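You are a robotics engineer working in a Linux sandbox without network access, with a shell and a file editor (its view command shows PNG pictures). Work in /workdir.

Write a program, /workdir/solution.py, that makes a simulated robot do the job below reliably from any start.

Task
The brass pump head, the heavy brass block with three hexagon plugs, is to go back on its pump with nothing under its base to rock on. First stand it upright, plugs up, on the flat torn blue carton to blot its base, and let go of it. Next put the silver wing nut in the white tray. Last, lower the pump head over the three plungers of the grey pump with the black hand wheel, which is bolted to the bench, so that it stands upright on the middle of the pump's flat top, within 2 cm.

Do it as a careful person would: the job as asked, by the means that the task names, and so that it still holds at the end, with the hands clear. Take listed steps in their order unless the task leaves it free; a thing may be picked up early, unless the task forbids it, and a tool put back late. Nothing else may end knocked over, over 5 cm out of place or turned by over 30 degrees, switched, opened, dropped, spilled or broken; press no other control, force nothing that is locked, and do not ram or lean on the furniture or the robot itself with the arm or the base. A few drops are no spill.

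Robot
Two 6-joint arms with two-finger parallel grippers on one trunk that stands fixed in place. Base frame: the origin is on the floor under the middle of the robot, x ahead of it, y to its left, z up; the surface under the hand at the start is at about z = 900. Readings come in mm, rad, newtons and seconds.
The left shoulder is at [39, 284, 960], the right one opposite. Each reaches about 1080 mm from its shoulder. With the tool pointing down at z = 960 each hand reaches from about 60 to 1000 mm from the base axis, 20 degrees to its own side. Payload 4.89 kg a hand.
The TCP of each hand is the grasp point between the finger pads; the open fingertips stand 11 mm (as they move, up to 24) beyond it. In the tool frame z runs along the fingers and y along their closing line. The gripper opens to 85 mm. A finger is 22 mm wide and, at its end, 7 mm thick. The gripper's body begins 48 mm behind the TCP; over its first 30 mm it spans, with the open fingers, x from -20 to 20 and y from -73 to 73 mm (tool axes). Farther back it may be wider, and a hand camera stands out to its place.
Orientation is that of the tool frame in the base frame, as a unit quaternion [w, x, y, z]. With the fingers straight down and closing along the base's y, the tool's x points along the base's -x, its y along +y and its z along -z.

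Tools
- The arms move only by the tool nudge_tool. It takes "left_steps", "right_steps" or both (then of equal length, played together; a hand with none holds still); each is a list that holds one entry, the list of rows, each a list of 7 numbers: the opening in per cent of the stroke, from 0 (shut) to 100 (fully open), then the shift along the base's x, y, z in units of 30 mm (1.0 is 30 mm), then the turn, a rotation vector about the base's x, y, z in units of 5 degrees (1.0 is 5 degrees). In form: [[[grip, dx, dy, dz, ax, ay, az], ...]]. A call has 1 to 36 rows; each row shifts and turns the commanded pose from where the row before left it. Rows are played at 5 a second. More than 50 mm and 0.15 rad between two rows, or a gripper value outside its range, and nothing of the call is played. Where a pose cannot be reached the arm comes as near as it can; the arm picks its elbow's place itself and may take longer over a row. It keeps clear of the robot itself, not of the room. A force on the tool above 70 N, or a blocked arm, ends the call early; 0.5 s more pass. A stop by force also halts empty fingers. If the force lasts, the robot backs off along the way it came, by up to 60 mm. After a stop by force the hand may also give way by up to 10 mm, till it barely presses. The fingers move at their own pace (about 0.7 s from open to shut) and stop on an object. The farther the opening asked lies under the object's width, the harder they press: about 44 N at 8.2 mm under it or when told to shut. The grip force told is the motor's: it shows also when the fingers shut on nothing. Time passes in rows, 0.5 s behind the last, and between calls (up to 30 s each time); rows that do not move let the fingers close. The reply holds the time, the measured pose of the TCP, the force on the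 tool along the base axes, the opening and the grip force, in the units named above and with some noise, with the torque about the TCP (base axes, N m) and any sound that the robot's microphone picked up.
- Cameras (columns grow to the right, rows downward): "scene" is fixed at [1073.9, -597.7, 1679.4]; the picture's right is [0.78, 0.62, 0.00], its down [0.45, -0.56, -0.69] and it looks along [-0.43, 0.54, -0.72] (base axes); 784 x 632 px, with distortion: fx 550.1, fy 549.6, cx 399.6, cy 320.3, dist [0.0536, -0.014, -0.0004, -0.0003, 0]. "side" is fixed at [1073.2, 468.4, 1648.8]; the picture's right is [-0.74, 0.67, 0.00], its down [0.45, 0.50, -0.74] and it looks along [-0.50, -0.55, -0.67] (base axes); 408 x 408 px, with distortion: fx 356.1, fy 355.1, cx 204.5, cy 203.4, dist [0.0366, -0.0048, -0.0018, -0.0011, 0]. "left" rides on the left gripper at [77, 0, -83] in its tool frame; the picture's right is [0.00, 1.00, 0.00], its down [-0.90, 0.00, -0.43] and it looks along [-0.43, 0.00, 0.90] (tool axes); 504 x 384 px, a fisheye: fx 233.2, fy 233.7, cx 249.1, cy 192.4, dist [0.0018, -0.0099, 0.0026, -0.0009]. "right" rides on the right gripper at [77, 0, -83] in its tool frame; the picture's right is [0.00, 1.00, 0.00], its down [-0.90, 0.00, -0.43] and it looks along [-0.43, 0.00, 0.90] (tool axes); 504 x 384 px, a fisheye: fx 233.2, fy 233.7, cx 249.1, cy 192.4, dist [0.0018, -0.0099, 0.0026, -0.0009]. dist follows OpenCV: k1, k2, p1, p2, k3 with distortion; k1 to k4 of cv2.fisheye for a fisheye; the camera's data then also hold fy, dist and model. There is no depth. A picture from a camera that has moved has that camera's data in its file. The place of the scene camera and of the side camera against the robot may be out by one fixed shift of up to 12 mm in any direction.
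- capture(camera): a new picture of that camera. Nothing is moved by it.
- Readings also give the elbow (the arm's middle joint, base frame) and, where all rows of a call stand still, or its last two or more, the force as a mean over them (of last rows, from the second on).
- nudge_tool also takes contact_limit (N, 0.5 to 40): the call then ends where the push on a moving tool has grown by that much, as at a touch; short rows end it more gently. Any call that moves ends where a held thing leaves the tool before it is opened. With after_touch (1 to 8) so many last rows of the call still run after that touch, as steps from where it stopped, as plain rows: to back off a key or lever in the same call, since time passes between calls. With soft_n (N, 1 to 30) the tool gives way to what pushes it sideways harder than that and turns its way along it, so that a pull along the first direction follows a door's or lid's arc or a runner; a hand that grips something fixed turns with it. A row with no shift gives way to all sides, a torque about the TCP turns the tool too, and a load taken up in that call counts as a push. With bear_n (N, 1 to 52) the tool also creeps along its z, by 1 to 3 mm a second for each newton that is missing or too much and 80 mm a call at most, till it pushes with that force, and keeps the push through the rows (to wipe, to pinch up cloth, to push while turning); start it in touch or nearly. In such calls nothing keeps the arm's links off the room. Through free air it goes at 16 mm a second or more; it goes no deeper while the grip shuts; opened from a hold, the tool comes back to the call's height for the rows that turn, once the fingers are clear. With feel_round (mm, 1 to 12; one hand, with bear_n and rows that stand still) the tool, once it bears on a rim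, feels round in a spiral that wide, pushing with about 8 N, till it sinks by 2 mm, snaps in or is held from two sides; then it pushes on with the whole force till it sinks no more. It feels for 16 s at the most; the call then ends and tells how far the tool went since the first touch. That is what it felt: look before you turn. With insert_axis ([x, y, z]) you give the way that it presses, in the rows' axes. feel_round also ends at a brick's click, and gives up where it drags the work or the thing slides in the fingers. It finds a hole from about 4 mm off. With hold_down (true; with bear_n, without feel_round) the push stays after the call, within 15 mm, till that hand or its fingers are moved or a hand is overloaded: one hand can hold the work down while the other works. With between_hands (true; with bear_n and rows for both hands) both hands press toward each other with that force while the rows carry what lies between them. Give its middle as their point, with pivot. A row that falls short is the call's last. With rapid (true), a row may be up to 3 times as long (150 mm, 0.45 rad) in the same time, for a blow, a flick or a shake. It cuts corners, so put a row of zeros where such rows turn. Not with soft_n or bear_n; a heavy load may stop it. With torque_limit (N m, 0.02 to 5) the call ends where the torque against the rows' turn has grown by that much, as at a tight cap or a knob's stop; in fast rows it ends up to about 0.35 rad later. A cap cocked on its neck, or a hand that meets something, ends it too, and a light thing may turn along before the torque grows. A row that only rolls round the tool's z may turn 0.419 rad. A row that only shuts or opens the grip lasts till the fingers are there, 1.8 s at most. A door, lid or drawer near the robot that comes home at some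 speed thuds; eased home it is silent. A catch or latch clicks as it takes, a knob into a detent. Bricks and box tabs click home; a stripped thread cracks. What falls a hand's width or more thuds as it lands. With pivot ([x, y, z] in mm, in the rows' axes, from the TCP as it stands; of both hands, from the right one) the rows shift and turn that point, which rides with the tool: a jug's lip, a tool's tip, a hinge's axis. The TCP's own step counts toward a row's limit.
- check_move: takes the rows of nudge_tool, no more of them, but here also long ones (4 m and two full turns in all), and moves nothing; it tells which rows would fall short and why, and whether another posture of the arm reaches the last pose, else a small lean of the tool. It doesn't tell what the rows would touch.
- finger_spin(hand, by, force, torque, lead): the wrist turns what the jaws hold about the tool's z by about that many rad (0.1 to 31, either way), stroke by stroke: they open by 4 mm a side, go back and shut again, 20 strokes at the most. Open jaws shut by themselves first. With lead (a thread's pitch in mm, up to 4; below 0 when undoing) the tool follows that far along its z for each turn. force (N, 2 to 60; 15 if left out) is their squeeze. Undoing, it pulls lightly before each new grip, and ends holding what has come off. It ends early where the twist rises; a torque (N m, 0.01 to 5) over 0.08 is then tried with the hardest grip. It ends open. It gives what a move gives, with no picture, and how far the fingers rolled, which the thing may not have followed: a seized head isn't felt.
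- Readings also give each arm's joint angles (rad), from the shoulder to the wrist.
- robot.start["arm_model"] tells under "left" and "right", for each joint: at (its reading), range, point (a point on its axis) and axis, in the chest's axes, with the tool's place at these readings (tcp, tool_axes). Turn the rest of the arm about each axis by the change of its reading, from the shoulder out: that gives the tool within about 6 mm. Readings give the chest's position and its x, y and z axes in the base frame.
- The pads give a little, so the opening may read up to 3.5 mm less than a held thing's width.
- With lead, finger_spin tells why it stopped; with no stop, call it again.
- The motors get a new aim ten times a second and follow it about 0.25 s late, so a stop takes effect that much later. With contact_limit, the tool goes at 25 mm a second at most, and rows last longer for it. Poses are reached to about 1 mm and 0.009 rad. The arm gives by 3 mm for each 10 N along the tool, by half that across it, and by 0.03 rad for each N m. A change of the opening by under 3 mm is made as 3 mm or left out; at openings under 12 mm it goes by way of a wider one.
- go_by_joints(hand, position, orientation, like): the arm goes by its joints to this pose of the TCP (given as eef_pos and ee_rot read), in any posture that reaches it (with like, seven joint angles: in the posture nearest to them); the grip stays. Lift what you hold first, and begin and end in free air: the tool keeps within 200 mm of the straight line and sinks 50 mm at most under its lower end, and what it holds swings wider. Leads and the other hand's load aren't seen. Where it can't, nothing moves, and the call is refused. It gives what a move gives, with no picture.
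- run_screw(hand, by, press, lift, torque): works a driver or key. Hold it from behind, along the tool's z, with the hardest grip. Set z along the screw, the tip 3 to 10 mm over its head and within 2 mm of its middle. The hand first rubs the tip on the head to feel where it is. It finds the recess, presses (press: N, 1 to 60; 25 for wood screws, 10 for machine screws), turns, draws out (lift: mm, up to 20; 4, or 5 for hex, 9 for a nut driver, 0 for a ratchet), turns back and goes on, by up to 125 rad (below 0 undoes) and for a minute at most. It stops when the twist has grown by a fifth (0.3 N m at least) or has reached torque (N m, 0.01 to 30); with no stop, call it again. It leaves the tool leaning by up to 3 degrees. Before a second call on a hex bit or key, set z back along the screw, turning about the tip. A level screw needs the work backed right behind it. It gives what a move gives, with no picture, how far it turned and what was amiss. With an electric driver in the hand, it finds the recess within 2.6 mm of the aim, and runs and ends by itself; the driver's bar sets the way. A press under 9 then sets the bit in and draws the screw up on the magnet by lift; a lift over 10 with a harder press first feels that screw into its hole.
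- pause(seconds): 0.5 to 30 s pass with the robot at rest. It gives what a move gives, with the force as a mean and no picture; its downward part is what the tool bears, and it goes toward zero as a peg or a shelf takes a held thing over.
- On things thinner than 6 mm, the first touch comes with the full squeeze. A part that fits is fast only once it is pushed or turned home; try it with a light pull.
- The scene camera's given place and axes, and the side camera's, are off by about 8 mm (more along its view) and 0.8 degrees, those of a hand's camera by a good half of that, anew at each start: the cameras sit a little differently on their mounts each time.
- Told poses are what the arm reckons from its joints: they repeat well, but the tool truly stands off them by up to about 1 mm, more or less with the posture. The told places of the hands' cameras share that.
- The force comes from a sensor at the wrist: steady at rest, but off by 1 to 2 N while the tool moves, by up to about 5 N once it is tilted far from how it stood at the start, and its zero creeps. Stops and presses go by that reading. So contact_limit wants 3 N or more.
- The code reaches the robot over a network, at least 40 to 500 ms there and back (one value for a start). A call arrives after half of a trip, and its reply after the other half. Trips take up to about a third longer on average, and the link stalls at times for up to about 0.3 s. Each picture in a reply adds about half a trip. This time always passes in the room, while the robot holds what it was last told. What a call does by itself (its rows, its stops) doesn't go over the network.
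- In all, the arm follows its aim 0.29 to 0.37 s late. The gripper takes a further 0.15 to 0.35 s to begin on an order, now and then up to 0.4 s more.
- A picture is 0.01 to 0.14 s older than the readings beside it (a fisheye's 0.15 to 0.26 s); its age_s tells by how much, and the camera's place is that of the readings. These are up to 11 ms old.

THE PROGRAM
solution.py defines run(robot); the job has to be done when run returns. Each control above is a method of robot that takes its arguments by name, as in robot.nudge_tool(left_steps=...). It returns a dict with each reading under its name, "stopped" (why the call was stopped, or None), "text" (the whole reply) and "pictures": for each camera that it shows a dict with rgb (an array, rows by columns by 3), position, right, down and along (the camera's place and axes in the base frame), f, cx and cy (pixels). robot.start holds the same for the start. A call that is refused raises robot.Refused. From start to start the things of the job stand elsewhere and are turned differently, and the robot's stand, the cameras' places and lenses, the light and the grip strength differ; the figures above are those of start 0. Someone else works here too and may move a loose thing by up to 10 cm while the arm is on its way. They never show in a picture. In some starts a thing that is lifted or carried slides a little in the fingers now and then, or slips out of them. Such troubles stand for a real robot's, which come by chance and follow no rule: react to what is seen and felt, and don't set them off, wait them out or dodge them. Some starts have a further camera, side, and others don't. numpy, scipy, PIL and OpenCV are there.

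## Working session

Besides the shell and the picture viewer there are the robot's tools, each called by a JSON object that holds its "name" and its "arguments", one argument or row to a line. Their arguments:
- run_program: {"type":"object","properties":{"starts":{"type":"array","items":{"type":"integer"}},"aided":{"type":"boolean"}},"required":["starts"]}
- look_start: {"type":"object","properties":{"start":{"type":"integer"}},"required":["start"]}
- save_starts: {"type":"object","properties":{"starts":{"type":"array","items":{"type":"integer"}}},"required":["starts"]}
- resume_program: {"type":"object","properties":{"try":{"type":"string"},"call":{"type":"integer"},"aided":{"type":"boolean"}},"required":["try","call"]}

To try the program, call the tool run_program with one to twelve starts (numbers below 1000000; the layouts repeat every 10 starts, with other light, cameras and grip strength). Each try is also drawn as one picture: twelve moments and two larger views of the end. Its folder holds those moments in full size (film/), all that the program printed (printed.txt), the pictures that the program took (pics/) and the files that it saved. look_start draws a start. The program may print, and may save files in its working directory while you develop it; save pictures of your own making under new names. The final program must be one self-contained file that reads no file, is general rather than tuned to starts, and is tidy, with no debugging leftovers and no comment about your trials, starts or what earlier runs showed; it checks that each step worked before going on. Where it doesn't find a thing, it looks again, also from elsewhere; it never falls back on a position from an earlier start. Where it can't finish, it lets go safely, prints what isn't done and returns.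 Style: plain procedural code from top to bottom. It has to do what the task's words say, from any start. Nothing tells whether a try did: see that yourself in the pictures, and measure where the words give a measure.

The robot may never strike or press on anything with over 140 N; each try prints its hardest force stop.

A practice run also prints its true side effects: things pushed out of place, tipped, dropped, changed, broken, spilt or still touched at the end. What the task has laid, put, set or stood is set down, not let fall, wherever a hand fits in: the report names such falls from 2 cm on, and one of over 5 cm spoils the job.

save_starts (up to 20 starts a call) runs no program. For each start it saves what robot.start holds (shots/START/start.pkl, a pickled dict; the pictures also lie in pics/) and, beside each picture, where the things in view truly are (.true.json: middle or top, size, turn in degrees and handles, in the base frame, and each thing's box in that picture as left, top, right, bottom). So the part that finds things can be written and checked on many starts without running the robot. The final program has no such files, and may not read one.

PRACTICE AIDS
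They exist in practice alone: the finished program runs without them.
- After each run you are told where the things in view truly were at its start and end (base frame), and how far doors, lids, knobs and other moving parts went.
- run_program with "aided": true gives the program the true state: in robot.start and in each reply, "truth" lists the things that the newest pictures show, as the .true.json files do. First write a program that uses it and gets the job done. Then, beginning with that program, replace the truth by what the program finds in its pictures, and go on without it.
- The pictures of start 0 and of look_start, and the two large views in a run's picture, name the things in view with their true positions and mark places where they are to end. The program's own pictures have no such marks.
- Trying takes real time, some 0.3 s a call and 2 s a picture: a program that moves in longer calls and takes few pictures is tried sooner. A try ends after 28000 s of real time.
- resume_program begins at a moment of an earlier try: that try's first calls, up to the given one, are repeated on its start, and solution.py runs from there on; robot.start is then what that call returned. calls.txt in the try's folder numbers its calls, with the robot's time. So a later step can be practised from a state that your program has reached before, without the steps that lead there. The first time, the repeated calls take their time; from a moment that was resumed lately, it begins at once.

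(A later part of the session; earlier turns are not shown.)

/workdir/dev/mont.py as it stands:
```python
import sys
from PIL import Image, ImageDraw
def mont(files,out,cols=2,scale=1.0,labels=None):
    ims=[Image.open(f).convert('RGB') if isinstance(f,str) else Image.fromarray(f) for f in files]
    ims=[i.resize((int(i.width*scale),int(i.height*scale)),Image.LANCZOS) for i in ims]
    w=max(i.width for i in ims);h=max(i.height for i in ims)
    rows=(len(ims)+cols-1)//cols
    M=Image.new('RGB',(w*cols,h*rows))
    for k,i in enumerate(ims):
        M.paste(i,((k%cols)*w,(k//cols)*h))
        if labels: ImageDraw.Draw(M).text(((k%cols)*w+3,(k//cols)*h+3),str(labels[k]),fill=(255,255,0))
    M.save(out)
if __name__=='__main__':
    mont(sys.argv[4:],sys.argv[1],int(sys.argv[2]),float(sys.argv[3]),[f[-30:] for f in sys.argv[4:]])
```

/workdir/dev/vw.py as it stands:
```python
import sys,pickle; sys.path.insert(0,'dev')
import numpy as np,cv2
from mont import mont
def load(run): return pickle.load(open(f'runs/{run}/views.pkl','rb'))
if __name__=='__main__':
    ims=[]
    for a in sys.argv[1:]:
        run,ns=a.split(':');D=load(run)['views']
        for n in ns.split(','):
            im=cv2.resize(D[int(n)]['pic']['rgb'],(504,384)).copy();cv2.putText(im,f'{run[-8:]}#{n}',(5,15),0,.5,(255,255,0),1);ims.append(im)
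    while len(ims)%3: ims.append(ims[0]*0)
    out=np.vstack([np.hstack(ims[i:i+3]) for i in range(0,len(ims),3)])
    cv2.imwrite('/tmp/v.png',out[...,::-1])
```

{"name": "run_program", "arguments": {
  "starts": [200,201,202,203,204,205,206,207,208,209,210,211],
  "aided": true
}}

```text
start 200: the program ran to its end; ended at 337 s after 112 calls; force stops 0; side effects: none; picture: runs/021_start200/film.png
truly, at the start (base frame, mm): brass pump head middle [550.0, 150.0, 924.0], turned -90.0 degrees; torn carton middle [860.0, -331.0, 908.0], turned -4.0 degrees; wing nut middle [799.0, 107.0, 992.0], turned -90.0 degrees; white sorting tray middle [425.0, -48.0, 909.0], turned -169.0 degrees; pump deck top [790.0, 160.0, 982.0], turned -90.0 degrees; valve plug middle [550.0, 180.0, 951.0], turned -90.0 degrees; valve plug middle [550.0, 150.0, 951.0], turned -90.0 degrees; valve plug middle [550.0, 120.0, 951.0], turned -90.0 degrees; left pump plunger middle [790.0, 190.0, 987.0], slid to -0.0 (shut -4.0, open 4.0); middle pump plunger middle [790.0, 160.0, 991.0], slid to 3.5 (shut -4.0, open 4.0); worn oil seal middle [790.0, 190.0, 984.0], turned -90.0 degrees; worn oil seal middle [790.0, 160.0, 984.0], turned -40.0 degrees; worn oil seal middle [790.0, 130.0, 984.0], turned 10.0 degrees; right pump plunger middle [790.0, 130.0, 984.0], slid to -3.5 (shut -4.0, open 4.0); pump hand wheel middle [790.0, 246.0, 948.0], turned to 0.0 degrees (shut 0.0, open 360.0); hex key middle [680.0, 35.0, 902.0], turned -10.0 degrees
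truly, at the end (base frame, mm): brass pump head middle [790.0, 160.0, 1006.0], turned -90.0 degrees; torn carton middle [860.0, -331.0, 908.0], turned -4.0 degrees; wing nut middle [425.0, -48.0, 914.0], turned -52.0 degrees; white sorting tray middle [425.0, -48.0, 909.0], turned -169.0 degrees; pump deck top [790.0, 160.0, 982.0], turned -90.0 degrees; shop rag middle [449.0, 679.0, 914.0], its own corners [[465.0, 745.0, 901.0], [487.0, 596.0, 903.0], [424.0, 612.0, 917.0], [423.0, 714.0, 901.0]], 42% lying open
truly, parts that move: left pump plunger slides from -4 (shut) to 4 (open) mm: -0 at the start, -0 to -0 on the way, -0 at the end; middle pump plunger slides from -4 (shut) to 4 (open) mm: 3.5 at the start, 3.5 to 3.5 on the way, 3.5 at the end; right pump plunger slides from -4 (shut) to 4 (open) mm: -3.5 at the start, -3.5 to -3.5 on the way, -3.5 at the end; pump hand wheel turns from 0 (shut) to 360 (open) degrees: 0 at the start, 0 to 0 on the way, 0 at the end; torn carton flap turns from 0 (shut) to 120 (open) degrees: 2.4 at the start, 2.4 to 2.8 on the way, 2.4 at the end
Done: blotting the pump head on the carton
Done: putting the wing nut in the tray
Done: seating the pump head on the pump
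Done: taking the hands clear

start 201: the program ran to its end; ended at 342 s after 132 calls; force stops 0; side effects: kit carton tipped; kit carton was pushed out of place; picture: runs/021_start201/film.png
truly, at the start (base frame, mm): brass pump head middle [450.0, 150.0, 924.0], turned -90.0 degrees; torn carton middle [771.0, -218.0, 907.0], turned -49.0 degrees; wing nut middle [699.0, 107.0, 992.0], turned -90.0 degrees; white sorting tray middle [469.0, -294.0, 909.0], turned 144.0 degrees; pump deck top [690.0, 160.0, 982.0], turned -90.0 degrees; valve plug middle [450.0, 180.0, 951.0], turned -90.0 degrees; valve plug middle [450.0, 150.0, 951.0], turned -90.0 degrees; valve plug middle [450.0, 120.0, 951.0], turned -90.0 degrees; left pump plunger middle [690.0, 190.0, 987.0], slid to -0.0 (shut -4.0, open 4.0); worn oil seal middle [690.0, 190.0, 984.0], turned -90.0 degrees; middle pump plunger middle [690.0, 160.0, 991.0], slid to 3.5 (shut -4.0, open 4.0); worn oil seal middle [690.0, 160.0, 984.0], turned -40.0 degrees; worn oil seal middle [690.0, 130.0, 984.0], turned 10.0 degrees; right pump plunger middle [690.0, 130.0, 984.0], slid to -3.5 (shut -4.0, open 4.0); pump hand wheel middle [690.0, 246.0, 948.0], turned to 0.0 degrees (shut 0.0, open 360.0); water seal middle [580.0, -281.0, 902.0], turned 10.0 degrees
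truly, at the end (base frame, mm): brass pump head middle [690.0, 160.0, 1006.0], turned -90.0 degrees; torn carton middle [773.0, -243.0, 905.0], turned 102.0 degrees; wing nut middle [469.0, -292.0, 914.0], turned -163.0 degrees; white sorting tray middle [469.0, -294.0, 909.0], turned 144.0 degrees; pump deck top [690.0, 160.0, 982.0], turned -90.0 degrees; shop rag middle [349.0, 679.0, 914.0], its own corners [[365.0, 745.0, 901.0], [387.0, 596.0, 903.0], [324.0, 612.0, 917.0], [323.0, 714.0, 901.0]], 42% lying open; seal carrier middle [650.0, -450.0, 906.0], turned -70.0 degrees; steel dip cup middle [705.0, -600.0, 925.0], turned -90.0 degrees; nail brush middle [720.0, 560.0, 917.0], turned -80.0 degrees
truly, parts that move: left pump plunger slides from -4 (shut) to 4 (open) mm: -0 at the start, -0 to -0 on the way, -0 at the end; middle pump plunger slides from -4 (shut) to 4 (open) mm: 3.5 at the start, 3.5 to 3.5 on the way, 3.5 at the end; right pump plunger slides from -4 (shut) to 4 (open) mm: -3.5 at the start, -3.5 to -3.5 on the way, -3.5 at the end; pump hand wheel turns from 0 (shut) to 360 (open) degrees: 0 at the start, 0 to 0 on the way, 0 at the end; torn carton flap turns from 0 (shut) to 120 (open) degrees: -0 at the start, -4.2 to 1 on the way, -3.2 at the end
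Done: blotting the pump head on the carton
Done: putting the wing nut in the tray
The pump head slipped out of the fingers.
The pump head slipped out of the fingers.
Done: seating the pump head on the pump
Done: taking the hands clear

start 202: the program ran to its end; ended at 340 s after 126 calls; force stops 0; side effects: none; picture: runs/021_start202/film.png
truly, at the start (base frame, mm): brass pump head middle [500.0, 200.0, 924.0], turned -90.0 degrees; torn carton middle [882.0, -265.0, 907.0], turned -172.0 degrees; wing nut middle [749.0, 157.0, 992.0], turned -90.0 degrees; white sorting tray middle [418.0, -19.0, 909.0], turned -85.0 degrees; pump deck top [740.0, 210.0, 982.0], turned -90.0 degrees; valve plug middle [500.0, 230.0, 951.0], turned -90.0 degrees; valve plug middle [500.0, 200.0, 951.0], turned -90.0 degrees; valve plug middle [500.0, 170.0, 951.0], turned -90.0 degrees; middle pump plunger middle [740.0, 210.0, 991.0], slid to 3.5 (shut -4.0, open 4.0); left pump plunger middle [740.0, 240.0, 987.0], slid to -0.0 (shut -4.0, open 4.0); worn oil seal middle [740.0, 240.0, 984.0], turned -90.0 degrees; worn oil seal middle [740.0, 210.0, 984.0], turned -40.0 degrees; worn oil seal middle [740.0, 180.0, 984.0], turned 10.0 degrees; right pump plunger middle [740.0, 180.0, 984.0], slid to -3.5 (shut -4.0, open 4.0); pump hand wheel middle [740.0, 296.0, 948.0], turned to 0.0 degrees (shut 0.0, open 360.0); hex key middle [630.0, 85.0, 902.0], turned -10.0 degrees
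truly, at the end (base frame, mm): brass pump head middle [738.0, 209.0, 1006.0], turned -90.0 degrees; torn carton middle [882.0, -266.0, 907.0], turned -172.0 degrees; wing nut middle [418.0, -19.0, 914.0], turned -51.0 degrees; white sorting tray middle [418.0, -19.0, 909.0], turned -85.0 degrees; pump deck top [740.0, 210.0, 982.0], turned -90.0 degrees; shop rag middle [399.0, 729.0, 914.0], its own corners [[415.0, 795.0, 901.0], [437.0, 646.0, 903.0], [374.0, 662.0, 917.0], [373.0, 764.0, 901.0]], 42% lying open
truly, parts that move: middle pump plunger slides from -4 (shut) to 4 (open) mm: 3.5 at the start, 3.5 to 3.5 on the way, 3.5 at the end; left pump plunger slides from -4 (shut) to 4 (open) mm: -0 at the start, -0 to -0 on the way, -0 at the end; right pump plunger slides from -4 (shut) to 4 (open) mm: -3.5 at the start, -3.5 to -3.5 on the way, -3.5 at the end; pump hand wheel turns from 0 (shut) to 360 (open) degrees: 0 at the start, 0 to 0 on the way, 0 at the end; press ram slides from 0 (shut) to 50 (open) mm: -0 at the start, -0 to -0 on the way, -0 at the end; torn carton flap turns from 0 (shut) to 120 (open) degrees: -0 at the start, -6.1 to -0 on the way, -6.1 at the end; top right spares cabinet drawer slides from 0 (shut) to 125 (open) mm: 0 at the start, 0 to 0 on the way, 0 at the end; middle right spares cabinet drawer slides from 0 (shut) to 125 (open) mm: 0 at the start, 0 to 0 on the way, 0 at the end
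The pump head slipped out of the fingers.
Done: blotting the pump head on the carton
Done: putting the wing nut in the tray
Done: seating the pump head on the pump
Done: taking the hands clear

start 203: the program ran to its end; ended at 328 s after 131 calls; force stops 0; side effects: none; picture: runs/021_start203/film.png
truly, at the start (base frame, mm): brass pump head middle [500.0, 200.0, 924.0], turned -90.0 degrees; torn carton middle [899.0, -273.0, 907.0], turned -134.0 degrees; wing nut middle [749.0, 157.0, 992.0], turned -90.0 degrees; white sorting tray middle [542.0, -224.0, 909.0], turned -178.0 degrees; pump deck top [740.0, 210.0, 982.0], turned -90.0 degrees; valve plug middle [500.0, 170.0, 951.0], turned -90.0 degrees; valve plug middle [500.0, 200.0, 951.0], turned -90.0 degrees; valve plug middle [500.0, 230.0, 951.0], turned -90.0 degrees; water seal middle [630.0, -231.0, 902.0], turned 10.0 degrees; scuffed brass spacer middle [651.0, -200.0, 904.0], turned -70.0 degrees; water seal middle [649.0, -242.0, 902.0], turned -50.0 degrees; large o-ring middle [619.0, -86.0, 901.0], turned 20.0 degrees; oil seal middle [670.0, -173.0, 902.0], turned -90.0 degrees; large o-ring middle [627.0, -63.0, 902.0], turned -70.0 degrees; clean brass spacer middle [678.0, -227.0, 904.0], turned -12.0 degrees; water seal middle [675.0, -253.0, 902.0], turned -90.0 degrees
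truly, at the end (base frame, mm): brass pump head middle [741.0, 211.0, 1006.0], turned -90.0 degrees; torn carton middle [901.0, -274.0, 907.0], turned -134.0 degrees; wing nut middle [542.0, -224.0, 914.0], turned -54.0 degrees; white sorting tray middle [542.0, -224.0, 909.0], turned -178.0 degrees; pump deck top [740.0, 210.0, 982.0], turned -90.0 degrees; shop rag middle [399.0, 729.0, 914.0], its own corners [[415.0, 795.0, 901.0], [437.0, 646.0, 903.0], [374.0, 662.0, 917.0], [373.0, 764.0, 901.0]], 42% lying open
truly, parts that move: middle pump plunger slides from -4 (shut) to 4 (open) mm: 3.5 at the start, 3.5 to 3.5 on the way, 3.5 at the end; left pump plunger slides from -4 (shut) to 4 (open) mm: -0 at the start, -0 to -0 on the way, -0 at the end; right pump plunger slides from -4 (shut) to 4 (open) mm: -3.5 at the start, -3.5 to -3.5 on the way, -3.5 at the end; pump hand wheel turns from 0 (shut) to 360 (open) degrees: 0 at the start, 0 to 0 on the way, 0 at the end; torn carton flap turns from 0 (shut) to 120 (open) degrees: -0 at the start, -6.1 to -0 on the way, -5.5 at the end; press ram slides from 0 (shut) to 50 (open) mm: -0 at the start, -0 to -0 on the way, -0 at the end; top right spares cabinet drawer slides from 0 (shut) to 125 (open) mm: 0 at the start, 0 to 0 on the way, 0 at the end; top third spares cabinet drawer slides from 0 (shut) to 125 (open) mm: 0 at the start, 0 to 0 on the way, 0 at the end
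The pump head slipped out of the fingers.
Done: blotting the pump head on the carton
Done: putting the wing nut in the tray
Done: seating the pump head on the pump
Done: taking the hands clear

start 204: the program ran to its end; ended at 283 s after 110 calls; force stops 0; side effects: none; picture: runs/021_start204/film.png
truly, at the start (base frame, mm): brass pump head middle [500.0, 100.0, 924.0], turned -90.0 degrees; torn carton middle [823.0, -300.0, 907.0], turned 64.0 degrees; wing nut middle [749.0, 57.0, 992.0], turned -90.0 degrees; white sorting tray middle [517.0, -272.0, 909.0], turned -66.0 degrees; pump deck top [740.0, 110.0, 982.0], turned -90.0 degrees; valve plug middle [500.0, 70.0, 951.0], turned -90.0 degrees; valve plug middle [500.0, 100.0, 951.0], turned -90.0 degrees; valve plug middle [500.0, 130.0, 951.0], turned -90.0 degrees; large o-ring middle [619.0, -186.0, 901.0], turned 20.0 degrees; large o-ring middle [627.0, -163.0, 902.0], turned -70.0 degrees; large o-ring middle [636.0, -165.0, 901.0], turned 0.0 degrees; back-up washer middle [671.0, -183.0, 901.0], turned -90.0 degrees; scuffed brass spacer middle [651.0, -300.0, 904.0], turned -70.0 degrees; back-up washer middle [679.0, -184.0, 902.0], turned -73.0 degrees; water seal middle [630.0, -331.0, 902.0], turned 10.0 degrees; back-up washer middle [685.0, -182.0, 902.0], turned -56.0 degrees
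truly, at the end (base frame, mm): brass pump head middle [741.0, 109.0, 1006.0], turned -90.0 degrees; torn carton middle [822.0, -300.0, 907.0], turned 64.0 degrees; wing nut middle [519.0, -273.0, 914.0], turned -162.0 degrees; white sorting tray middle [517.0, -272.0, 909.0], turned -66.0 degrees; pump deck top [740.0, 110.0, 982.0], turned -90.0 degrees; shop rag middle [399.0, 629.0, 914.0], its own corners [[415.0, 695.0, 901.0], [437.0, 546.0, 903.0], [374.0, 562.0, 917.0], [373.0, 664.0, 901.0]], 42% lying open; seal carrier middle [700.0, -500.0, 906.0], turned -70.0 degrees; water seal middle [630.0, -331.0, 902.0], turned 10.0 degrees
truly, parts that move: left pump plunger slides from -4 (shut) to 4 (open) mm: -0 at the start, -0 to -0 on the way, -0 at the end; middle pump plunger slides from -4 (shut) to 4 (open) mm: 3.5 at the start, 3.5 to 3.5 on the way, 3.5 at the end; pump hand wheel turns from 0 (shut) to 360 (open) degrees: 0 at the start, 0 to 0 on the way, 0 at the end; right pump plunger slides from -4 (shut) to 4 (open) mm: -3.5 at the start, -3.5 to -3.5 on the way, -3.5 at the end; torn carton flap turns from 0 (shut) to 120 (open) degrees: -0 at the start, -6.1 to -0 on the way, -5.9 at the end
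Done: blotting the pump head on the carton
Done: putting the wing nut in the tray
Done: seating the pump head on the pump
Done: taking the hands clear

start 205: the program ran to its end; ended at 377 s after 138 calls; force stops 0; side effects: none; picture: runs/021_start205/film.png
truly, at the start (base frame, mm): brass pump head middle [450.0, 100.0, 924.0], turned -90.0 degrees; torn carton middle [858.0, -383.0, 907.0], turned -156.0 degrees; wing nut middle [699.0, 57.0, 992.0], turned -90.0 degrees; white sorting tray middle [424.0, -339.0, 909.0], turned 113.0 degrees; pump deck top [690.0, 110.0, 982.0], turned -90.0 degrees; valve plug middle [450.0, 70.0, 951.0], turned -90.0 degrees; valve plug middle [450.0, 100.0, 951.0], turned -90.0 degrees; valve plug middle [450.0, 130.0, 951.0], turned -90.0 degrees; water seal middle [580.0, -331.0, 902.0], turned 10.0 degrees; scuffed brass spacer middle [602.0, -299.0, 904.0], turned -70.0 degrees; water seal middle [599.0, -342.0, 902.0], turned -50.0 degrees; oil seal middle [620.0, -273.0, 902.0], turned -90.0 degrees; large o-ring middle [569.0, -186.0, 901.0], turned 20.0 degrees; clean brass spacer middle [628.0, -327.0, 904.0], turned -12.0 degrees; water seal middle [625.0, -353.0, 902.0], turned -90.0 degrees; oil seal middle [635.0, -292.0, 902.0], turned -60.0 degrees
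truly, at the end (base frame, mm): brass pump head middle [690.0, 111.0, 1006.0], turned -90.0 degrees; torn carton middle [859.0, -385.0, 907.0], turned -156.0 degrees; wing nut middle [423.0, -339.0, 914.0], turned -167.0 degrees; white sorting tray middle [424.0, -339.0, 909.0], turned 113.0 degrees; pump deck top [690.0, 110.0, 982.0], turned -90.0 degrees; seal carrier middle [650.0, -500.0, 906.0], turned -70.0 degrees; water seal middle [580.0, -331.0, 902.0], turned 10.0 degrees; water seal middle [599.0, -342.0, 902.0], turned -50.0 degrees; task lamp button middle [670.0, 705.0, 912.0], slid to -0.0 (shut 0.0, open 3.0); steel dip cup middle [705.0, -650.0, 925.0], turned -90.0 degrees; water seal middle [625.0, -353.0, 902.0], turned -90.0 degrees; nail brush middle [720.0, 510.0, 917.0], turned -80.0 degrees
truly, parts that move: left pump plunger slides from -4 (shut) to 4 (open) mm: -0 at the start, -0 to -0 on the way, -0 at the end; middle pump plunger slides from -4 (shut) to 4 (open) mm: 3.5 at the start, 3.5 to 3.5 on the way, 3.5 at the end; pump hand wheel turns from 0 (shut) to 360 (open) degrees: 0 at the start, 0 to 0 on the way, 0 at the end; right pump plunger slides from -4 (shut) to 4 (open) mm: -3.5 at the start, -3.5 to -3.5 on the way, -3.5 at the end; task lamp button slides from 0 (shut) to 3 (open) mm: -0 at the start, -0 to -0 on the way, -0 at the end; press ram slides from 0 (shut) to 50 (open) mm: -0 at the start, -0 to -0 on the way, -0 at the end; top right spares cabinet drawer slides from 0 (shut) to 125 (open) mm: 0 at the start, 0 to 0 on the way, 0 at the end; torn carton flap turns from 0 (shut) to 120 (open) degrees: -0 at the start, -6.1 to -0 on the way, -6.1 at the end
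The pump head slipped out of the fingers.
The pump head slipped out of the fingers.
Done: blotting the pump head on the carton
Done: putting the wing nut in the tray
Done: seating the pump head on the pump
Done: taking the hands clear

start 206: the program ran to its end; ended at 312 s after 116 calls; force stops 0; side effects: none; picture: runs/021_start206/film.png
truly, at the start (base frame, mm): brass pump head middle [500.0, 200.0, 924.0], turned -90.0 degrees; torn carton middle [892.0, -26.0, 907.0], turned 26.0 degrees; wing nut middle [749.0, 157.0, 992.0], turned -90.0 degrees; white sorting tray middle [541.0, -285.0, 909.0], turned 100.0 degrees; pump deck top [740.0, 210.0, 982.0], turned -90.0 degrees; water seal middle [630.0, -231.0, 902.0], turned 10.0 degrees; scuffed brass spacer middle [652.0, -199.0, 904.0], turned -70.0 degrees; valve plug middle [500.0, 170.0, 951.0], turned -90.0 degrees; valve plug middle [500.0, 200.0, 951.0], turned -90.0 degrees; valve plug middle [500.0, 230.0, 951.0], turned -90.0 degrees; water seal middle [649.0, -242.0, 902.0], turned -50.0 degrees; large o-ring middle [619.0, -86.0, 901.0], turned 20.0 degrees; oil seal middle [670.0, -173.0, 902.0], turned -90.0 degrees; clean brass spacer middle [678.0, -227.0, 904.0], turned -12.0 degrees; large o-ring middle [627.0, -63.0, 902.0], turned -70.0 degrees; oil seal middle [685.0, -192.0, 902.0], turned -60.0 degrees
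truly, at the end (base frame, mm): brass pump head middle [739.0, 209.0, 1006.0], turned -90.0 degrees; torn carton middle [891.0, -26.0, 907.0], turned 26.0 degrees; wing nut middle [541.0, -285.0, 914.0], turned -56.0 degrees; white sorting tray middle [541.0, -285.0, 909.0], turned 100.0 degrees; pump deck top [740.0, 210.0, 982.0], turned -90.0 degrees; shop rag middle [399.0, 729.0, 914.0], its own corners [[415.0, 795.0, 901.0], [437.0, 646.0, 903.0], [374.0, 662.0, 917.0], [373.0, 764.0, 901.0]], 42% lying open
truly, parts that move: middle pump plunger slides from -4 (shut) to 4 (open) mm: 3.5 at the start, 3.5 to 3.5 on the way, 3.5 at the end; left pump plunger slides from -4 (shut) to 4 (open) mm: -0 at the start, -0 to -0 on the way, -0 at the end; right pump plunger slides from -4 (shut) to 4 (open) mm: -3.5 at the start, -3.5 to -3.5 on the way, -3.5 at the end; pump hand wheel turns from 0 (shut) to 360 (open) degrees: 0 at the start, 0 to 0 on the way, 0 at the end; torn carton flap turns from 0 (shut) to 120 (open) degrees: -0 at the start, -6.1 to -0 on the way, -6.1 at the end; middle left spares cabinet drawer slides from 0 (shut) to 125 (open) mm: 0 at the start, 0 to 0 on the way, 0 at the end; middle second spares cabinet drawer slides from 0 (shut) to 125 (open) mm: 0 at the start, 0 to 0 on the way, 0 at the end
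Done: blotting the pump head on the carton
Done: putting the wing nut in the tray
Done: seating the pump head on the pump
Done: taking the hands clear

start 207: the program ran to its end; ended at 336 s after 135 calls; force stops 0; side effects: none; picture: runs/021_start207/film.png
truly, at the start (base frame, mm): brass pump head middle [450.0, 200.0, 924.0], turned -90.0 degrees; torn carton middle [859.0, 37.0, 907.0], turned 11.0 degrees; wing nut middle [686.0, 163.0, 992.0], turned -3.0 degrees; white sorting tray middle [361.0, -50.0, 909.0], turned -73.0 degrees; pump deck top [690.0, 210.0, 982.0], turned -90.0 degrees; valve plug middle [450.0, 230.0, 951.0], turned -90.0 degrees; valve plug middle [450.0, 200.0, 951.0], turned -90.0 degrees; valve plug middle [450.0, 170.0, 951.0], turned -90.0 degrees; left pump plunger middle [690.0, 240.0, 987.0], slid to -0.0 (shut -4.0, open 4.0); worn oil seal middle [690.0, 240.0, 984.0], turned -90.0 degrees; middle pump plunger middle [690.0, 210.0, 991.0], slid to 3.5 (shut -4.0, open 4.0); worn oil seal middle [690.0, 210.0, 984.0], turned -40.0 degrees; worn oil seal middle [690.0, 180.0, 984.0], turned 10.0 degrees; right pump plunger middle [690.0, 180.0, 984.0], slid to -3.5 (shut -4.0, open 4.0); pump hand wheel middle [690.0, 296.0, 948.0], turned to 0.0 degrees (shut 0.0, open 360.0); large o-ring middle [569.0, -86.0, 901.0], turned 20.0 degrees
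truly, at the end (base frame, mm): brass pump head middle [690.0, 210.0, 1006.0], turned -90.0 degrees; torn carton middle [858.0, 38.0, 907.0], turned 11.0 degrees; wing nut middle [367.0, -54.0, 909.0], turned 51.0 degrees; white sorting tray middle [361.0, -50.0, 909.0], turned -73.0 degrees; pump deck top [690.0, 210.0, 982.0], turned -90.0 degrees; shop rag middle [349.0, 729.0, 914.0], its own corners [[365.0, 795.0, 901.0], [387.0, 646.0, 903.0], [324.0, 662.0, 917.0], [323.0, 764.0, 901.0]], 42% lying open; steel dip cup middle [705.0, -550.0, 925.0], turned -90.0 degrees; seal carrier middle [650.0, -400.0, 906.0], turned -70.0 degrees; nail brush middle [720.0, 610.0, 917.0], turned -80.0 degrees
truly, parts that move: left pump plunger slides from -4 (shut) to 4 (open) mm: -0 at the start, -0 to -0 on the way, -0 at the end; middle pump plunger slides from -4 (shut) to 4 (open) mm: 3.5 at the start, 3.5 to 3.5 on the way, 3.5 at the end; right pump plunger slides from -4 (shut) to 4 (open) mm: -3.5 at the start, -3.5 to -3.5 on the way, -3.5 at the end; pump hand wheel turns from 0 (shut) to 360 (open) degrees: 0 at the start, 0 to 0 on the way, 0 at the end; torn carton flap turns from 0 (shut) to 120 (open) degrees: -0 at the start, -6.1 to -0 on the way, -6 at the end; middle left spares cabinet drawer slides from 0 (shut) to 125 (open) mm: 0 at the start, 0 to 0 on the way, 0 at the end; top left spares cabinet drawer slides from 0 (shut) to 125 (open) mm: 0 at the start, 0 to 0 on the way, 0 at the end; bottom left spares cabinet drawer slides from 0 (shut) to 125 (open) mm: 0 at the start, 0 to 0 on the way, 0 at the end
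Done: blotting the pump head on the carton
The wing nut slipped out of the fingers.
Done: putting the wing nut in the tray
Done: seating the pump head on the pump
Done: taking the hands clear

start 208: the program ran to its end; ended at 310 s after 108 calls; force stops 0; side effects: none; picture: runs/021_start208/film.png
truly, at the start (base frame, mm): brass pump head middle [500.0, 150.0, 924.0], turned -90.0 degrees; torn carton middle [865.0, -219.0, 907.0], turned -154.0 degrees; wing nut middle [749.0, 107.0, 992.0], turned -90.0 degrees; white sorting tray middle [515.0, -186.0, 909.0], turned 16.0 degrees; pump deck top [740.0, 160.0, 982.0], turned -90.0 degrees; water seal middle [630.0, -281.0, 902.0], turned 10.0 degrees; scuffed brass spacer middle [651.0, -250.0, 904.0], turned -70.0 degrees; water seal middle [649.0, -292.0, 902.0], turned -50.0 degrees; clean brass spacer middle [678.0, -277.0, 904.0], turned -12.0 degrees; water seal middle [675.0, -303.0, 902.0], turned -90.0 degrees; oil seal middle [670.0, -223.0, 902.0], turned -90.0 degrees; valve plug middle [500.0, 150.0, 951.0], turned -90.0 degrees; valve plug middle [500.0, 120.0, 951.0], turned -90.0 degrees; valve plug middle [500.0, 180.0, 951.0], turned -90.0 degrees; oil seal middle [685.0, -242.0, 902.0], turned -60.0 degrees; large o-ring middle [619.0, -136.0, 901.0], turned 20.0 degrees
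truly, at the end (base frame, mm): brass pump head middle [741.0, 160.0, 1006.0], turned -90.0 degrees; torn carton middle [866.0, -221.0, 907.0], turned -154.0 degrees; wing nut middle [516.0, -185.0, 914.0], turned -53.0 degrees; white sorting tray middle [515.0, -186.0, 909.0], turned 16.0 degrees; pump deck top [740.0, 160.0, 982.0], turned -90.0 degrees; shop rag middle [399.0, 679.0, 914.0], its own corners [[415.0, 745.0, 901.0], [437.0, 596.0, 903.0], [374.0, 612.0, 917.0], [373.0, 714.0, 901.0]], 42% lying open; seal carrier middle [700.0, -450.0, 906.0], turned -70.0 degrees
truly, parts that move: left pump plunger slides from -4 (shut) to 4 (open) mm: -0 at the start, -0 to -0 on the way, -0 at the end; middle pump plunger slides from -4 (shut) to 4 (open) mm: 3.5 at the start, 3.5 to 3.5 on the way, 3.5 at the end; right pump plunger slides from -4 (shut) to 4 (open) mm: -3.5 at the start, -3.5 to -3.5 on the way, -3.5 at the end; pump hand wheel turns from 0 (shut) to 360 (open) degrees: 0 at the start, 0 to 0 on the way, 0 at the end; torn carton flap turns from 0 (shut) to 120 (open) degrees: -0 at the start, -6.1 to -0 on the way, -6.1 at the end; middle left spares cabinet drawer slides from 0 (shut) to 125 (open) mm: 0 at the start, 0 to 0 on the way, 0 at the end
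Done: blotting the pump head on the carton
Done: putting the wing nut in the tray
Done: seating the pump head on the pump
Done: taking the hands clear

start 209: the program ran to its end; ended at 187 s after 58 calls; force stops 0; side effects: none; picture: runs/021_start209/film.png
truly, at the start (base frame, mm): brass pump head middle [550.0, 100.0, 924.0], turned -90.0 degrees; torn carton middle [878.0, -352.0, 907.0], turned -36.0 degrees; wing nut middle [799.0, 57.0, 992.0], turned -90.0 degrees; white sorting tray middle [588.0, -358.0, 909.0], turned 99.0 degrees; pump deck top [790.0, 110.0, 982.0], turned -90.0 degrees; valve plug middle [550.0, 130.0, 951.0], turned -90.0 degrees; valve plug middle [550.0, 100.0, 951.0], turned -90.0 degrees; valve plug middle [550.0, 70.0, 951.0], turned -90.0 degrees; large o-ring middle [669.0, -186.0, 901.0], turned 20.0 degrees; left pump plunger middle [790.0, 140.0, 987.0], slid to -0.0 (shut -4.0, open 4.0); middle pump plunger middle [790.0, 110.0, 991.0], slid to 3.5 (shut -4.0, open 4.0); worn oil seal middle [790.0, 140.0, 984.0], turned -90.0 degrees; large o-ring middle [677.0, -163.0, 902.0], turned -70.0 degrees; worn oil seal middle [790.0, 110.0, 984.0], turned -40.0 degrees; large o-ring middle [686.0, -165.0, 901.0], turned 0.0 degrees; worn oil seal middle [790.0, 80.0, 984.0], turned 10.0 degrees
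truly, at the end (base frame, mm): brass pump head middle [550.0, 100.0, 924.0], turned -90.0 degrees; torn carton middle [878.0, -352.0, 907.0], turned -36.0 degrees; wing nut middle [799.0, 57.0, 992.0], turned -90.0 degrees; white sorting tray middle [588.0, -358.0, 909.0], turned 99.0 degrees; pump deck top [790.0, 110.0, 982.0], turned -90.0 degrees; valve plug middle [550.0, 100.0, 951.0], turned -90.0 degrees; valve plug middle [550.0, 70.0, 951.0], turned -90.0 degrees; valve plug middle [550.0, 130.0, 951.0], turned -90.0 degrees; middle pump plunger middle [790.0, 110.0, 991.0], slid to 3.5 (shut -4.0, open 4.0); worn oil seal middle [790.0, 110.0, 984.0], turned -40.0 degrees; worn oil seal middle [790.0, 80.0, 984.0], turned 10.0 degrees; right pump plunger middle [790.0, 80.0, 984.0], slid to -3.5 (shut -4.0, open 4.0); left pump plunger middle [790.0, 140.0, 987.0], slid to -0.0 (shut -4.0, open 4.0); worn oil seal middle [790.0, 140.0, 984.0], turned -90.0 degrees; hex key middle [680.0, -15.0, 902.0], turned -10.0 degrees; pump hand wheel middle [790.0, 196.0, 948.0], turned to 0.0 degrees (shut 0.0, open 360.0)
truly, parts that move: left pump plunger slides from -4 (shut) to 4 (open) mm: -0 at the start, -0 to -0 on the way, -0 at the end; middle pump plunger slides from -4 (shut) to 4 (open) mm: 3.5 at the start, 3.5 to 3.5 on the way, 3.5 at the end; pump hand wheel turns from 0 (shut) to 360 (open) degrees: 0 at the start, 0 to 0 on the way, 0 at the end; right pump plunger slides from -4 (shut) to 4 (open) mm: -3.5 at the start, -3.5 to -3.5 on the way, -3.5 at the end; torn carton flap turns from 0 (shut) to 120 (open) degrees: -0 at the start, -0 to -0 on the way, -0 at the end; degreaser spray bottle trigger turns from 0 (shut) to 20 (open) degrees: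 -0 at the start, -0 to -0 on the way, -0 at the end; cleaner timer turns from 0 (shut) to 270 (open) degrees: 0 at the start, 0 to 0 on the way, 0 at the end
Stopped, as the pump head was not found. Not done: blotting the pump head on the carton; putting the wing nut in the tray; seating the pump head on the pump; taking the hands clear

start 210: the program ran to its end; ended at 339 s after 112 calls; force stops 0; side effects: none; picture: runs/021_start210/film.png
truly, at the start (base frame, mm): brass pump head middle [550.0, 150.0, 924.0], turned -90.0 degrees; torn carton middle [860.0, -331.0, 908.0], turned -4.0 degrees; wing nut middle [799.0, 107.0, 992.0], turned -90.0 degrees; white sorting tray middle [425.0, -48.0, 909.0], turned -169.0 degrees; pump deck top [790.0, 160.0, 982.0], turned -90.0 degrees; valve plug middle [550.0, 180.0, 951.0], turned -90.0 degrees; valve plug middle [550.0, 150.0, 951.0], turned -90.0 degrees; valve plug middle [550.0, 120.0, 951.0], turned -90.0 degrees; large o-ring middle [669.0, -136.0, 901.0], turned 20.0 degrees; large o-ring middle [677.0, -113.0, 902.0], turned -70.0 degrees; water seal middle [680.0, -281.0, 902.0], turned 10.0 degrees; large o-ring middle [686.0, -115.0, 901.0], turned 0.0 degrees; scuffed brass spacer middle [701.0, -250.0, 904.0], turned -70.0 degrees; left pump plunger middle [790.0, 190.0, 987.0], slid to -0.0 (shut -4.0, open 4.0); middle pump plunger middle [790.0, 160.0, 991.0], slid to 3.5 (shut -4.0, open 4.0); worn oil seal middle [790.0, 190.0, 984.0], turned -90.0 degrees
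truly, at the end (base frame, mm): brass pump head middle [790.0, 160.0, 1006.0], turned -90.0 degrees; torn carton middle [860.0, -331.0, 908.0], turned -4.0 degrees; wing nut middle [425.0, -49.0, 914.0], turned -53.0 degrees; white sorting tray middle [425.0, -48.0, 909.0], turned -169.0 degrees; pump deck top [790.0, 160.0, 982.0], turned -90.0 degrees; shop rag middle [449.0, 679.0, 914.0], its own corners [[465.0, 745.0, 901.0], [487.0, 596.0, 903.0], [424.0, 612.0, 917.0], [423.0, 714.0, 901.0]], 42% lying open
truly, parts that move: left pump plunger slides from -4 (shut) to 4 (open) mm: -0 at the start, -0 to -0 on the way, -0 at the end; middle pump plunger slides from -4 (shut) to 4 (open) mm: 3.5 at the start, 3.5 to 3.5 on the way, 3.5 at the end; right pump plunger slides from -4 (shut) to 4 (open) mm: -3.5 at the start, -3.5 to -3.5 on the way, -3.5 at the end; pump hand wheel turns from 0 (shut) to 360 (open) degrees: 0 at the start, 0 to 0 on the way, 0 at the end; torn carton flap turns from 0 (shut) to 120 (open) degrees: 2.4 at the start, 2.4 to 3.1 on the way, 2.4 at the end; press ram slides from 0 (shut) to 50 (open) mm: -0 at the start, -0 to -0 on the way, -0 at the end
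Done: blotting the pump head on the carton
Done: putting the wing nut in the tray
Done: seating the pump head on the pump
Done: taking the hands clear

start 211: the program ran to its end; ended at 161 s after 58 calls; force stops 0; side effects: none; picture: runs/021_start211/film.png
truly, at the start (base frame, mm): brass pump head middle [450.0, 150.0, 924.0], turned -90.0 degrees; torn carton middle [771.0, -218.0, 907.0], turned -49.0 degrees; wing nut middle [699.0, 107.0, 992.0], turned -90.0 degrees; white sorting tray middle [469.0, -294.0, 909.0], turned 144.0 degrees; pump deck top [690.0, 160.0, 982.0], turned -90.0 degrees; valve plug middle [450.0, 180.0, 951.0], turned -90.0 degrees; valve plug middle [450.0, 150.0, 951.0], turned -90.0 degrees; middle pump plunger middle [690.0, 160.0, 991.0], slid to 3.5 (shut -4.0, open 4.0); left pump plunger middle [690.0, 190.0, 987.0], slid to -0.0 (shut -4.0, open 4.0); valve plug middle [450.0, 120.0, 951.0], turned -90.0 degrees; worn oil seal middle [690.0, 190.0, 984.0], turned -90.0 degrees; worn oil seal middle [690.0, 160.0, 984.0], turned -40.0 degrees; worn oil seal middle [690.0, 130.0, 984.0], turned 10.0 degrees; right pump plunger middle [690.0, 130.0, 984.0], slid to -3.5 (shut -4.0, open 4.0); pump hand wheel middle [690.0, 246.0, 948.0], turned to 0.0 degrees (shut 0.0, open 360.0); hex key middle [580.0, 35.0, 902.0], turned -10.0 degrees
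truly, at the end (base frame, mm): brass pump head middle [450.0, 150.0, 924.0], turned -90.0 degrees; torn carton middle [771.0, -218.0, 907.0], turned -49.0 degrees; wing nut middle [699.0, 107.0, 992.0], turned -90.0 degrees; white sorting tray middle [469.0, -294.0, 909.0], turned 144.0 degrees; pump deck top [690.0, 160.0, 982.0], turned -90.0 degrees; valve plug middle [450.0, 150.0, 951.0], turned -90.0 degrees; valve plug middle [450.0, 180.0, 951.0], turned -90.0 degrees; valve plug middle [450.0, 120.0, 951.0], turned -90.0 degrees; middle pump plunger middle [690.0, 160.0, 991.0], slid to 3.5 (shut -4.0, open 4.0); left pump plunger middle [690.0, 190.0, 987.0], slid to -0.0 (shut -4.0, open 4.0); worn oil seal middle [690.0, 160.0, 984.0], turned -40.0 degrees; worn oil seal middle [690.0, 130.0, 984.0], turned 10.0 degrees; worn oil seal middle [690.0, 190.0, 984.0], turned -90.0 degrees; right pump plunger middle [690.0, 130.0, 984.0], slid to -3.5 (shut -4.0, open 4.0); hex key middle [580.0, 35.0, 902.0], turned -10.0 degrees; pump hand wheel middle [690.0, 246.0, 948.0], turned to 0.0 degrees (shut 0.0, open 360.0)
truly, parts that move: middle pump plunger slides from -4 (shut) to 4 (open) mm: 3.5 at the start, 3.5 to 3.5 on the way, 3.5 at the end; left pump plunger slides from -4 (shut) to 4 (open) mm: -0 at the start, -0 to -0 on the way, -0 at the end; right pump plunger slides from -4 (shut) to 4 (open) mm: -3.5 at the start, -3.5 to -3.5 on the way, -3.5 at the end; pump hand wheel turns from 0 (shut) to 360 (open) degrees: 0 at the start, 0 to 0 on the way, 0 at the end; torn carton flap turns from 0 (shut) to 120 (open) degrees: -0 at the start, -0 to -0 on the way, -0 at the end; cleaner timer turns from 0 (shut) to 270 (open) degrees: 0 at the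 start, 0 to 0 on the way, 0 at the end; press ram slides from 0 (shut) to 50 (open) mm: -0 at the start, -0 to -0 on the way, -0 at the end; degreaser spray bottle trigger turns from 0 (shut) to 20 (open) degrees: -0 at the start, -0 to -0 on the way, -0 at the end
Stopped, as the pump head was not found. Not done: blotting the pump head on the carton; putting the wing nut in the tray; seating the pump head on the pump; taking the hands clear
```

```bash
cd /workdir && for s in 209 211; do grep -E "spot_head|spot_carton|TRUE brass" runs/021_start$s/log.txt | cut -c1-200 | head -24; echo; done; python dev/vw.py 021_start209:0,1,2,12 021_start211:0,1,2,12
```

```text
   6.3    TRUE brass pump head [550.0, 100.0, 924.0] y-90.0 t0
  64.8 spot_carton(view#0, [650.   0. 900.], 480) -> ((0.50, <865.0 -340.0 911.0 y48.0 t0.0>), (0.21, <832.5 -340.0 911.0 y136.0 t0.0>), (0.00, <902.5 -387.5 911.0 y48.0 t0.0>)) [2.0]
  64.8 spot_carton(view#1, [650.   0. 900.], 480) -> ((0.64, <860.0 -352.5 911.0 y52.0 t0.0>), (0.21, <902.5 -355.0 911.0 y144.0 t0.0>), (0.00, <912.5 -382.5 911.0 y52.0 t0.0>)) [2.3]
  64.8 spot_carton(view#2, [650.   0. 900.], 480) -> ((0.91, <862.5 -360.0 911.0 y52.0 t0.0>), (0.34, <882.5 -332.5 911.0 y56.0 t0.0>), (0.25, <855.0 -327.5 911.0 y144.0 t0.0>)) [2.2]
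  64.8 spot_carton(view#3, [650.   0. 900.], 480) -> ((0.65, <870.0 -347.5 911.0 y52.0 t0.0>), (0.29, <845.0 -375.0 911.0 y56.0 t0.0>), (0.26, <900.0 -350.0 911.0 y144.0 t0.0>)) [1.9]
  81.9 spot_carton(view#11, [ 865. -340.  911.], 130) -> ((0.66, <862.5 -352.5 911.0 y52.0 t0.0>), (0.40, <847.5 -370.0 911.0 y52.0 t0.0>), (0.00, <910.0 -390.0 911.0 y52.0 t0.0>)) [0.1]
  85.4 spot_carton(view#12, [ 862.5 -352.5  911. ], 130) -> ((0.72, <865.0 -352.5 911.0 y52.0 t0.0>), (0.39, <847.5 -372.5 911.0 y52.0 t0.0>), (0.00, <912.5 -387.5 911.0 y52.0 t0.0>)) [0.1]
  85.4 spot_head(view#0, [650.   0. 900.], 480) -> ((0.84, <548.5 97.1 896.3 y90.1 t1.4>)) [0.6]
  85.4 spot_head(view#1, [650.   0. 900.], 480) -> ((0.82, <549.1 99.1 901.4 y89.9 t2.0>), (0.81, <548.9 98.5 902.0 y89.9 t2.5>)) [1.0]
  85.4 spot_head(view#2, [650.   0. 900.], 480) -> ((0.42, <1168.6 363.7 903.7 y80.0 t19.0>), (0.20, <137.2 245.9 892.2 y111.6 t18.2>), (0.18, <288.9 281.3 906.8 y51.1 t7.0>)) [1.3]
  85.4 spot_head(view#3, [650.   0. 900.], 480) -> ((0.83, <555.8 105.1 912.3 y89.1 t1.4>), (0.81, <555.6 105.3 911.9 y89.0 t1.5>)) [0.7]
 102.0 spot_head(view#13, [548.5  97.1 896.3], 130) -> ((0.41, <555.5 102.9 882.3 y99.2 t7.6>)) [0.3]
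 111.4 spot_head(view#14, [650.   0. 900.], 480) -> ((0.84, <548.5 97.0 896.8 y90.2 t1.5>)) [0.6]
 111.4 spot_head(view#15, [650.   0. 900.], 480) -> ((0.82, <549.1 97.2 903.2 y89.7 t1.8>), (0.81, <549.1 97.1 903.4 y89.7 t1.7>)) [1.0]
 111.4 spot_head(view#16, [650.   0. 900.], 480) -> ((0.41, <1170.1 361.4 904.5 y81.9 t21.4>), (0.16, <139.4 245.1 894.1 y111.4 t15.4>), (0.12, <281.8 288.0 906.1 y101.6 t24.6>)) [1.6]
 111.4 spot_head(view#17, [650.   0. 900.], 480) -> ((0.82, <555.5 105.4 912.0 y88.9 t1.3>), (0.81, <555.3 105.4 911.9 y89.0 t1.3>)) [0.8]
 126.9 spot_head(view#18, [548.5  97.  896.8], 130) -> () [0.0]
 136.4 spot_head(view#19, [650.   0. 900.], 480) -> ((0.78, <548.6 94.4 893.6 y90.3 t1.5>), (0.78, <548.6 94.6 893.8 y90.3 t1.4>)) [1.1]
 136.4 spot_head(view#20, [650.   0. 900.], 480) -> ((0.82, <550.2 95.9 903.4 y89.8 t1.1>), (0.45, <1191.6 366.7 908.3 y47.2 t10.0>)) [0.7]
 136.4 spot_head(view#21, [650.   0. 900.], 480) -> ((0.45, <1169.6 361.5 904.3 y81.3 t20.4>), (0.14, <472.1 377.4 900.0 y83.5 t20.1>)) [1.0]
 136.4 spot_head(view#22, [650.   0. 900.], 480) -> ((0.84, <557.4 103.8 915.3 y89.1 t1.6>), (0.84, <557.5 103.6 915.7 y89.1 t1.6>)) [0.7]
 151.9 spot_head(view#23, [548.6  94.4 893.6], 130) -> () [0.0]
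 158.9 spot_head(view#24, [1191.6  366.7  908.3], 130) -> ((0.31, <1216.9 340.6 934.9 y-168.8 t6.1>)) [0.2]
 170.7 spot_head(view#25, [650.   0. 900.], 480) -> ((0.78, <555.9 92.5 888.3 y89.3 t3.7>), (0.10, <505.8 191.1 902.4 y38.9 t2.0>)) [0.8]

   5.4    TRUE brass pump head [450.0, 150.0, 924.0] y-90.0 t0
  55.5 spot_carton(view#0, [650.   0. 900.], 480) -> ((0.56, <750.0 -215.0 911.0 y36.0 t0.0>), (0.22, <727.5 -202.5 911.0 y124.0 t0.0>), (0.22, <792.5 -227.5 911.0 y132.0 t0.0>)) [2.0]
  55.5 spot_carton(view#1, [650.   0. 900.], 480) -> ((0.62, <755.0 -217.5 911.0 y40.0 t0.0>), (0.24, <795.0 -227.5 911.0 y132.0 t0.0>), (0.24, <757.5 -185.0 911.0 y128.0 t0.0>)) [2.2]
  55.5 spot_carton(view#2, [650.   0. 900.], 480) -> ((1.00, <770.0 -197.5 911.0 y40.0 t0.0>), (0.27, <805.0 -200.0 911.0 y132.0 t0.0>), (0.25, <772.5 -162.5 911.0 y128.0 t0.0>)) [2.2]
  55.5 spot_carton(view#3, [650.   0. 900.], 480) -> ((0.69, <762.5 -207.5 911.0 y40.0 t0.0>), (0.25, <762.5 -245.0 911.0 y128.0 t0.0>), (0.25, <727.5 -205.0 911.0 y132.0 t0.0>)) [2.5]
  71.0 spot_carton(view#11, [ 750. -215.  911.], 130) -> ((0.65, <762.5 -212.5 911.0 y40.0 t0.0>), (0.43, <737.5 -232.5 911.0 y40.0 t0.0>), (0.24, <760.0 -185.0 911.0 y128.0 t0.0>)) [0.2]
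  74.0 spot_carton(view#12, [ 762.5 -212.5  911. ], 130) -> ((0.75, <757.5 -217.5 911.0 y40.0 t0.0>), (0.23, <727.5 -210.0 911.0 y132.0 t0.0>), (0.00, <802.5 -257.5 911.0 y40.0 t0.0>)) [0.1]
  74.0 spot_head(view#0, [650.   0. 900.], 480) -> ((0.82, <447.3 149.2 895.0 y89.6 t1.2>), (0.82, <447.3 149.2 895.1 y89.6 t1.2>)) [1.0]
  74.0 spot_head(view#1, [650.   0. 900.], 480) -> ((0.82, <450.3 149.6 897.4 y89.9 t1.8>), (0.81, <450.0 149.9 896.8 y89.9 t1.9>)) [0.8]
  74.0 spot_head(view#2, [650.   0. 900.], 480) -> ((0.34, <429.3 186.8 901.1 y107.6 t16.6>)) [0.4]
  74.0 spot_head(view#3, [650.   0. 900.], 480) -> ((0.82, <428.7 145.0 881.4 y90.7 t3.1>), (0.82, <428.5 144.9 881.0 y90.7 t3.0>)) [0.9]
  88.9 spot_head(view#13, [447.3 149.2 895. ], 130) -> () [0.0]
  97.3 spot_head(view#14, [650.   0. 900.], 480) -> ((0.83, <447.2 149.1 895.4 y89.4 t1.2>), (0.83, <447.2 149.1 895.3 y89.4 t1.3>)) [0.8]
  97.3 spot_head(view#15, [650.   0. 900.], 480) -> ((0.83, <450.2 149.1 898.3 y89.9 t2.3>), (0.83, <450.5 148.4 898.9 y90.0 t2.0>)) [0.7]
  97.3 spot_head(view#16, [650.   0. 900.], 480) -> ((0.31, <429.2 188.3 900.1 y107.6 t17.5>)) [0.6]
  97.3 spot_head(view#17, [650.   0. 900.], 480) -> ((0.85, <429.0 144.9 882.0 y91.0 t3.4>), (0.83, <429.0 145.0 882.0 y90.8 t3.3>)) [0.6]
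 109.2 spot_head(view#18, [447.2 149.1 895.4], 130) -> () [0.0]
 118.0 spot_head(view#19, [650.   0. 900.], 480) -> ((0.42, <1141.8 380.2 916.2 y-176.0 t3.2>), (0.34, <1157.8 379.9 906.0 y-172.1 t3.2>)) [0.9]
 118.0 spot_head(view#20, [650.   0. 900.], 480) -> ((0.52, <1135.0 484.1 917.6 y58.3 t6.0>), (0.51, <1114.7 454.3 911.0 y56.4 t35.1>)) [0.9]
 118.0 spot_head(view#21, [650.   0. 900.], 480) -> ((0.46, <430.4 176.9 889.3 y113.4 t18.5>)) [0.5]
 118.0 spot_head(view#22, [650.   0. 900.], 480) -> ((0.62, <444.0 155.4 905.6 y90.2 t6.8>), (0.62, <444.4 156.0 906.4 y89.9 t7.3>)) [0.8]
 131.1 spot_head(view#23, [430.4 176.9 889.3], 130) -> () [0.0]
 137.9 spot_head(view#24, [1135.   484.1  917.6], 130) -> ((0.23, <1158.4 334.1 910.4 y160.9 t1.5>), (0.19, <1131.4 358.9 924.6 y137.3 t13.9>)) [1.0]
 149.4 spot_head(view#25, [650.   0. 900.], 480) -> ((0.40, <1139.4 385.9 926.1 y9.8 t1.8>), (0.38, <1139.9 385.3 925.5 y10.6 t0.7>)) [1.2]
```

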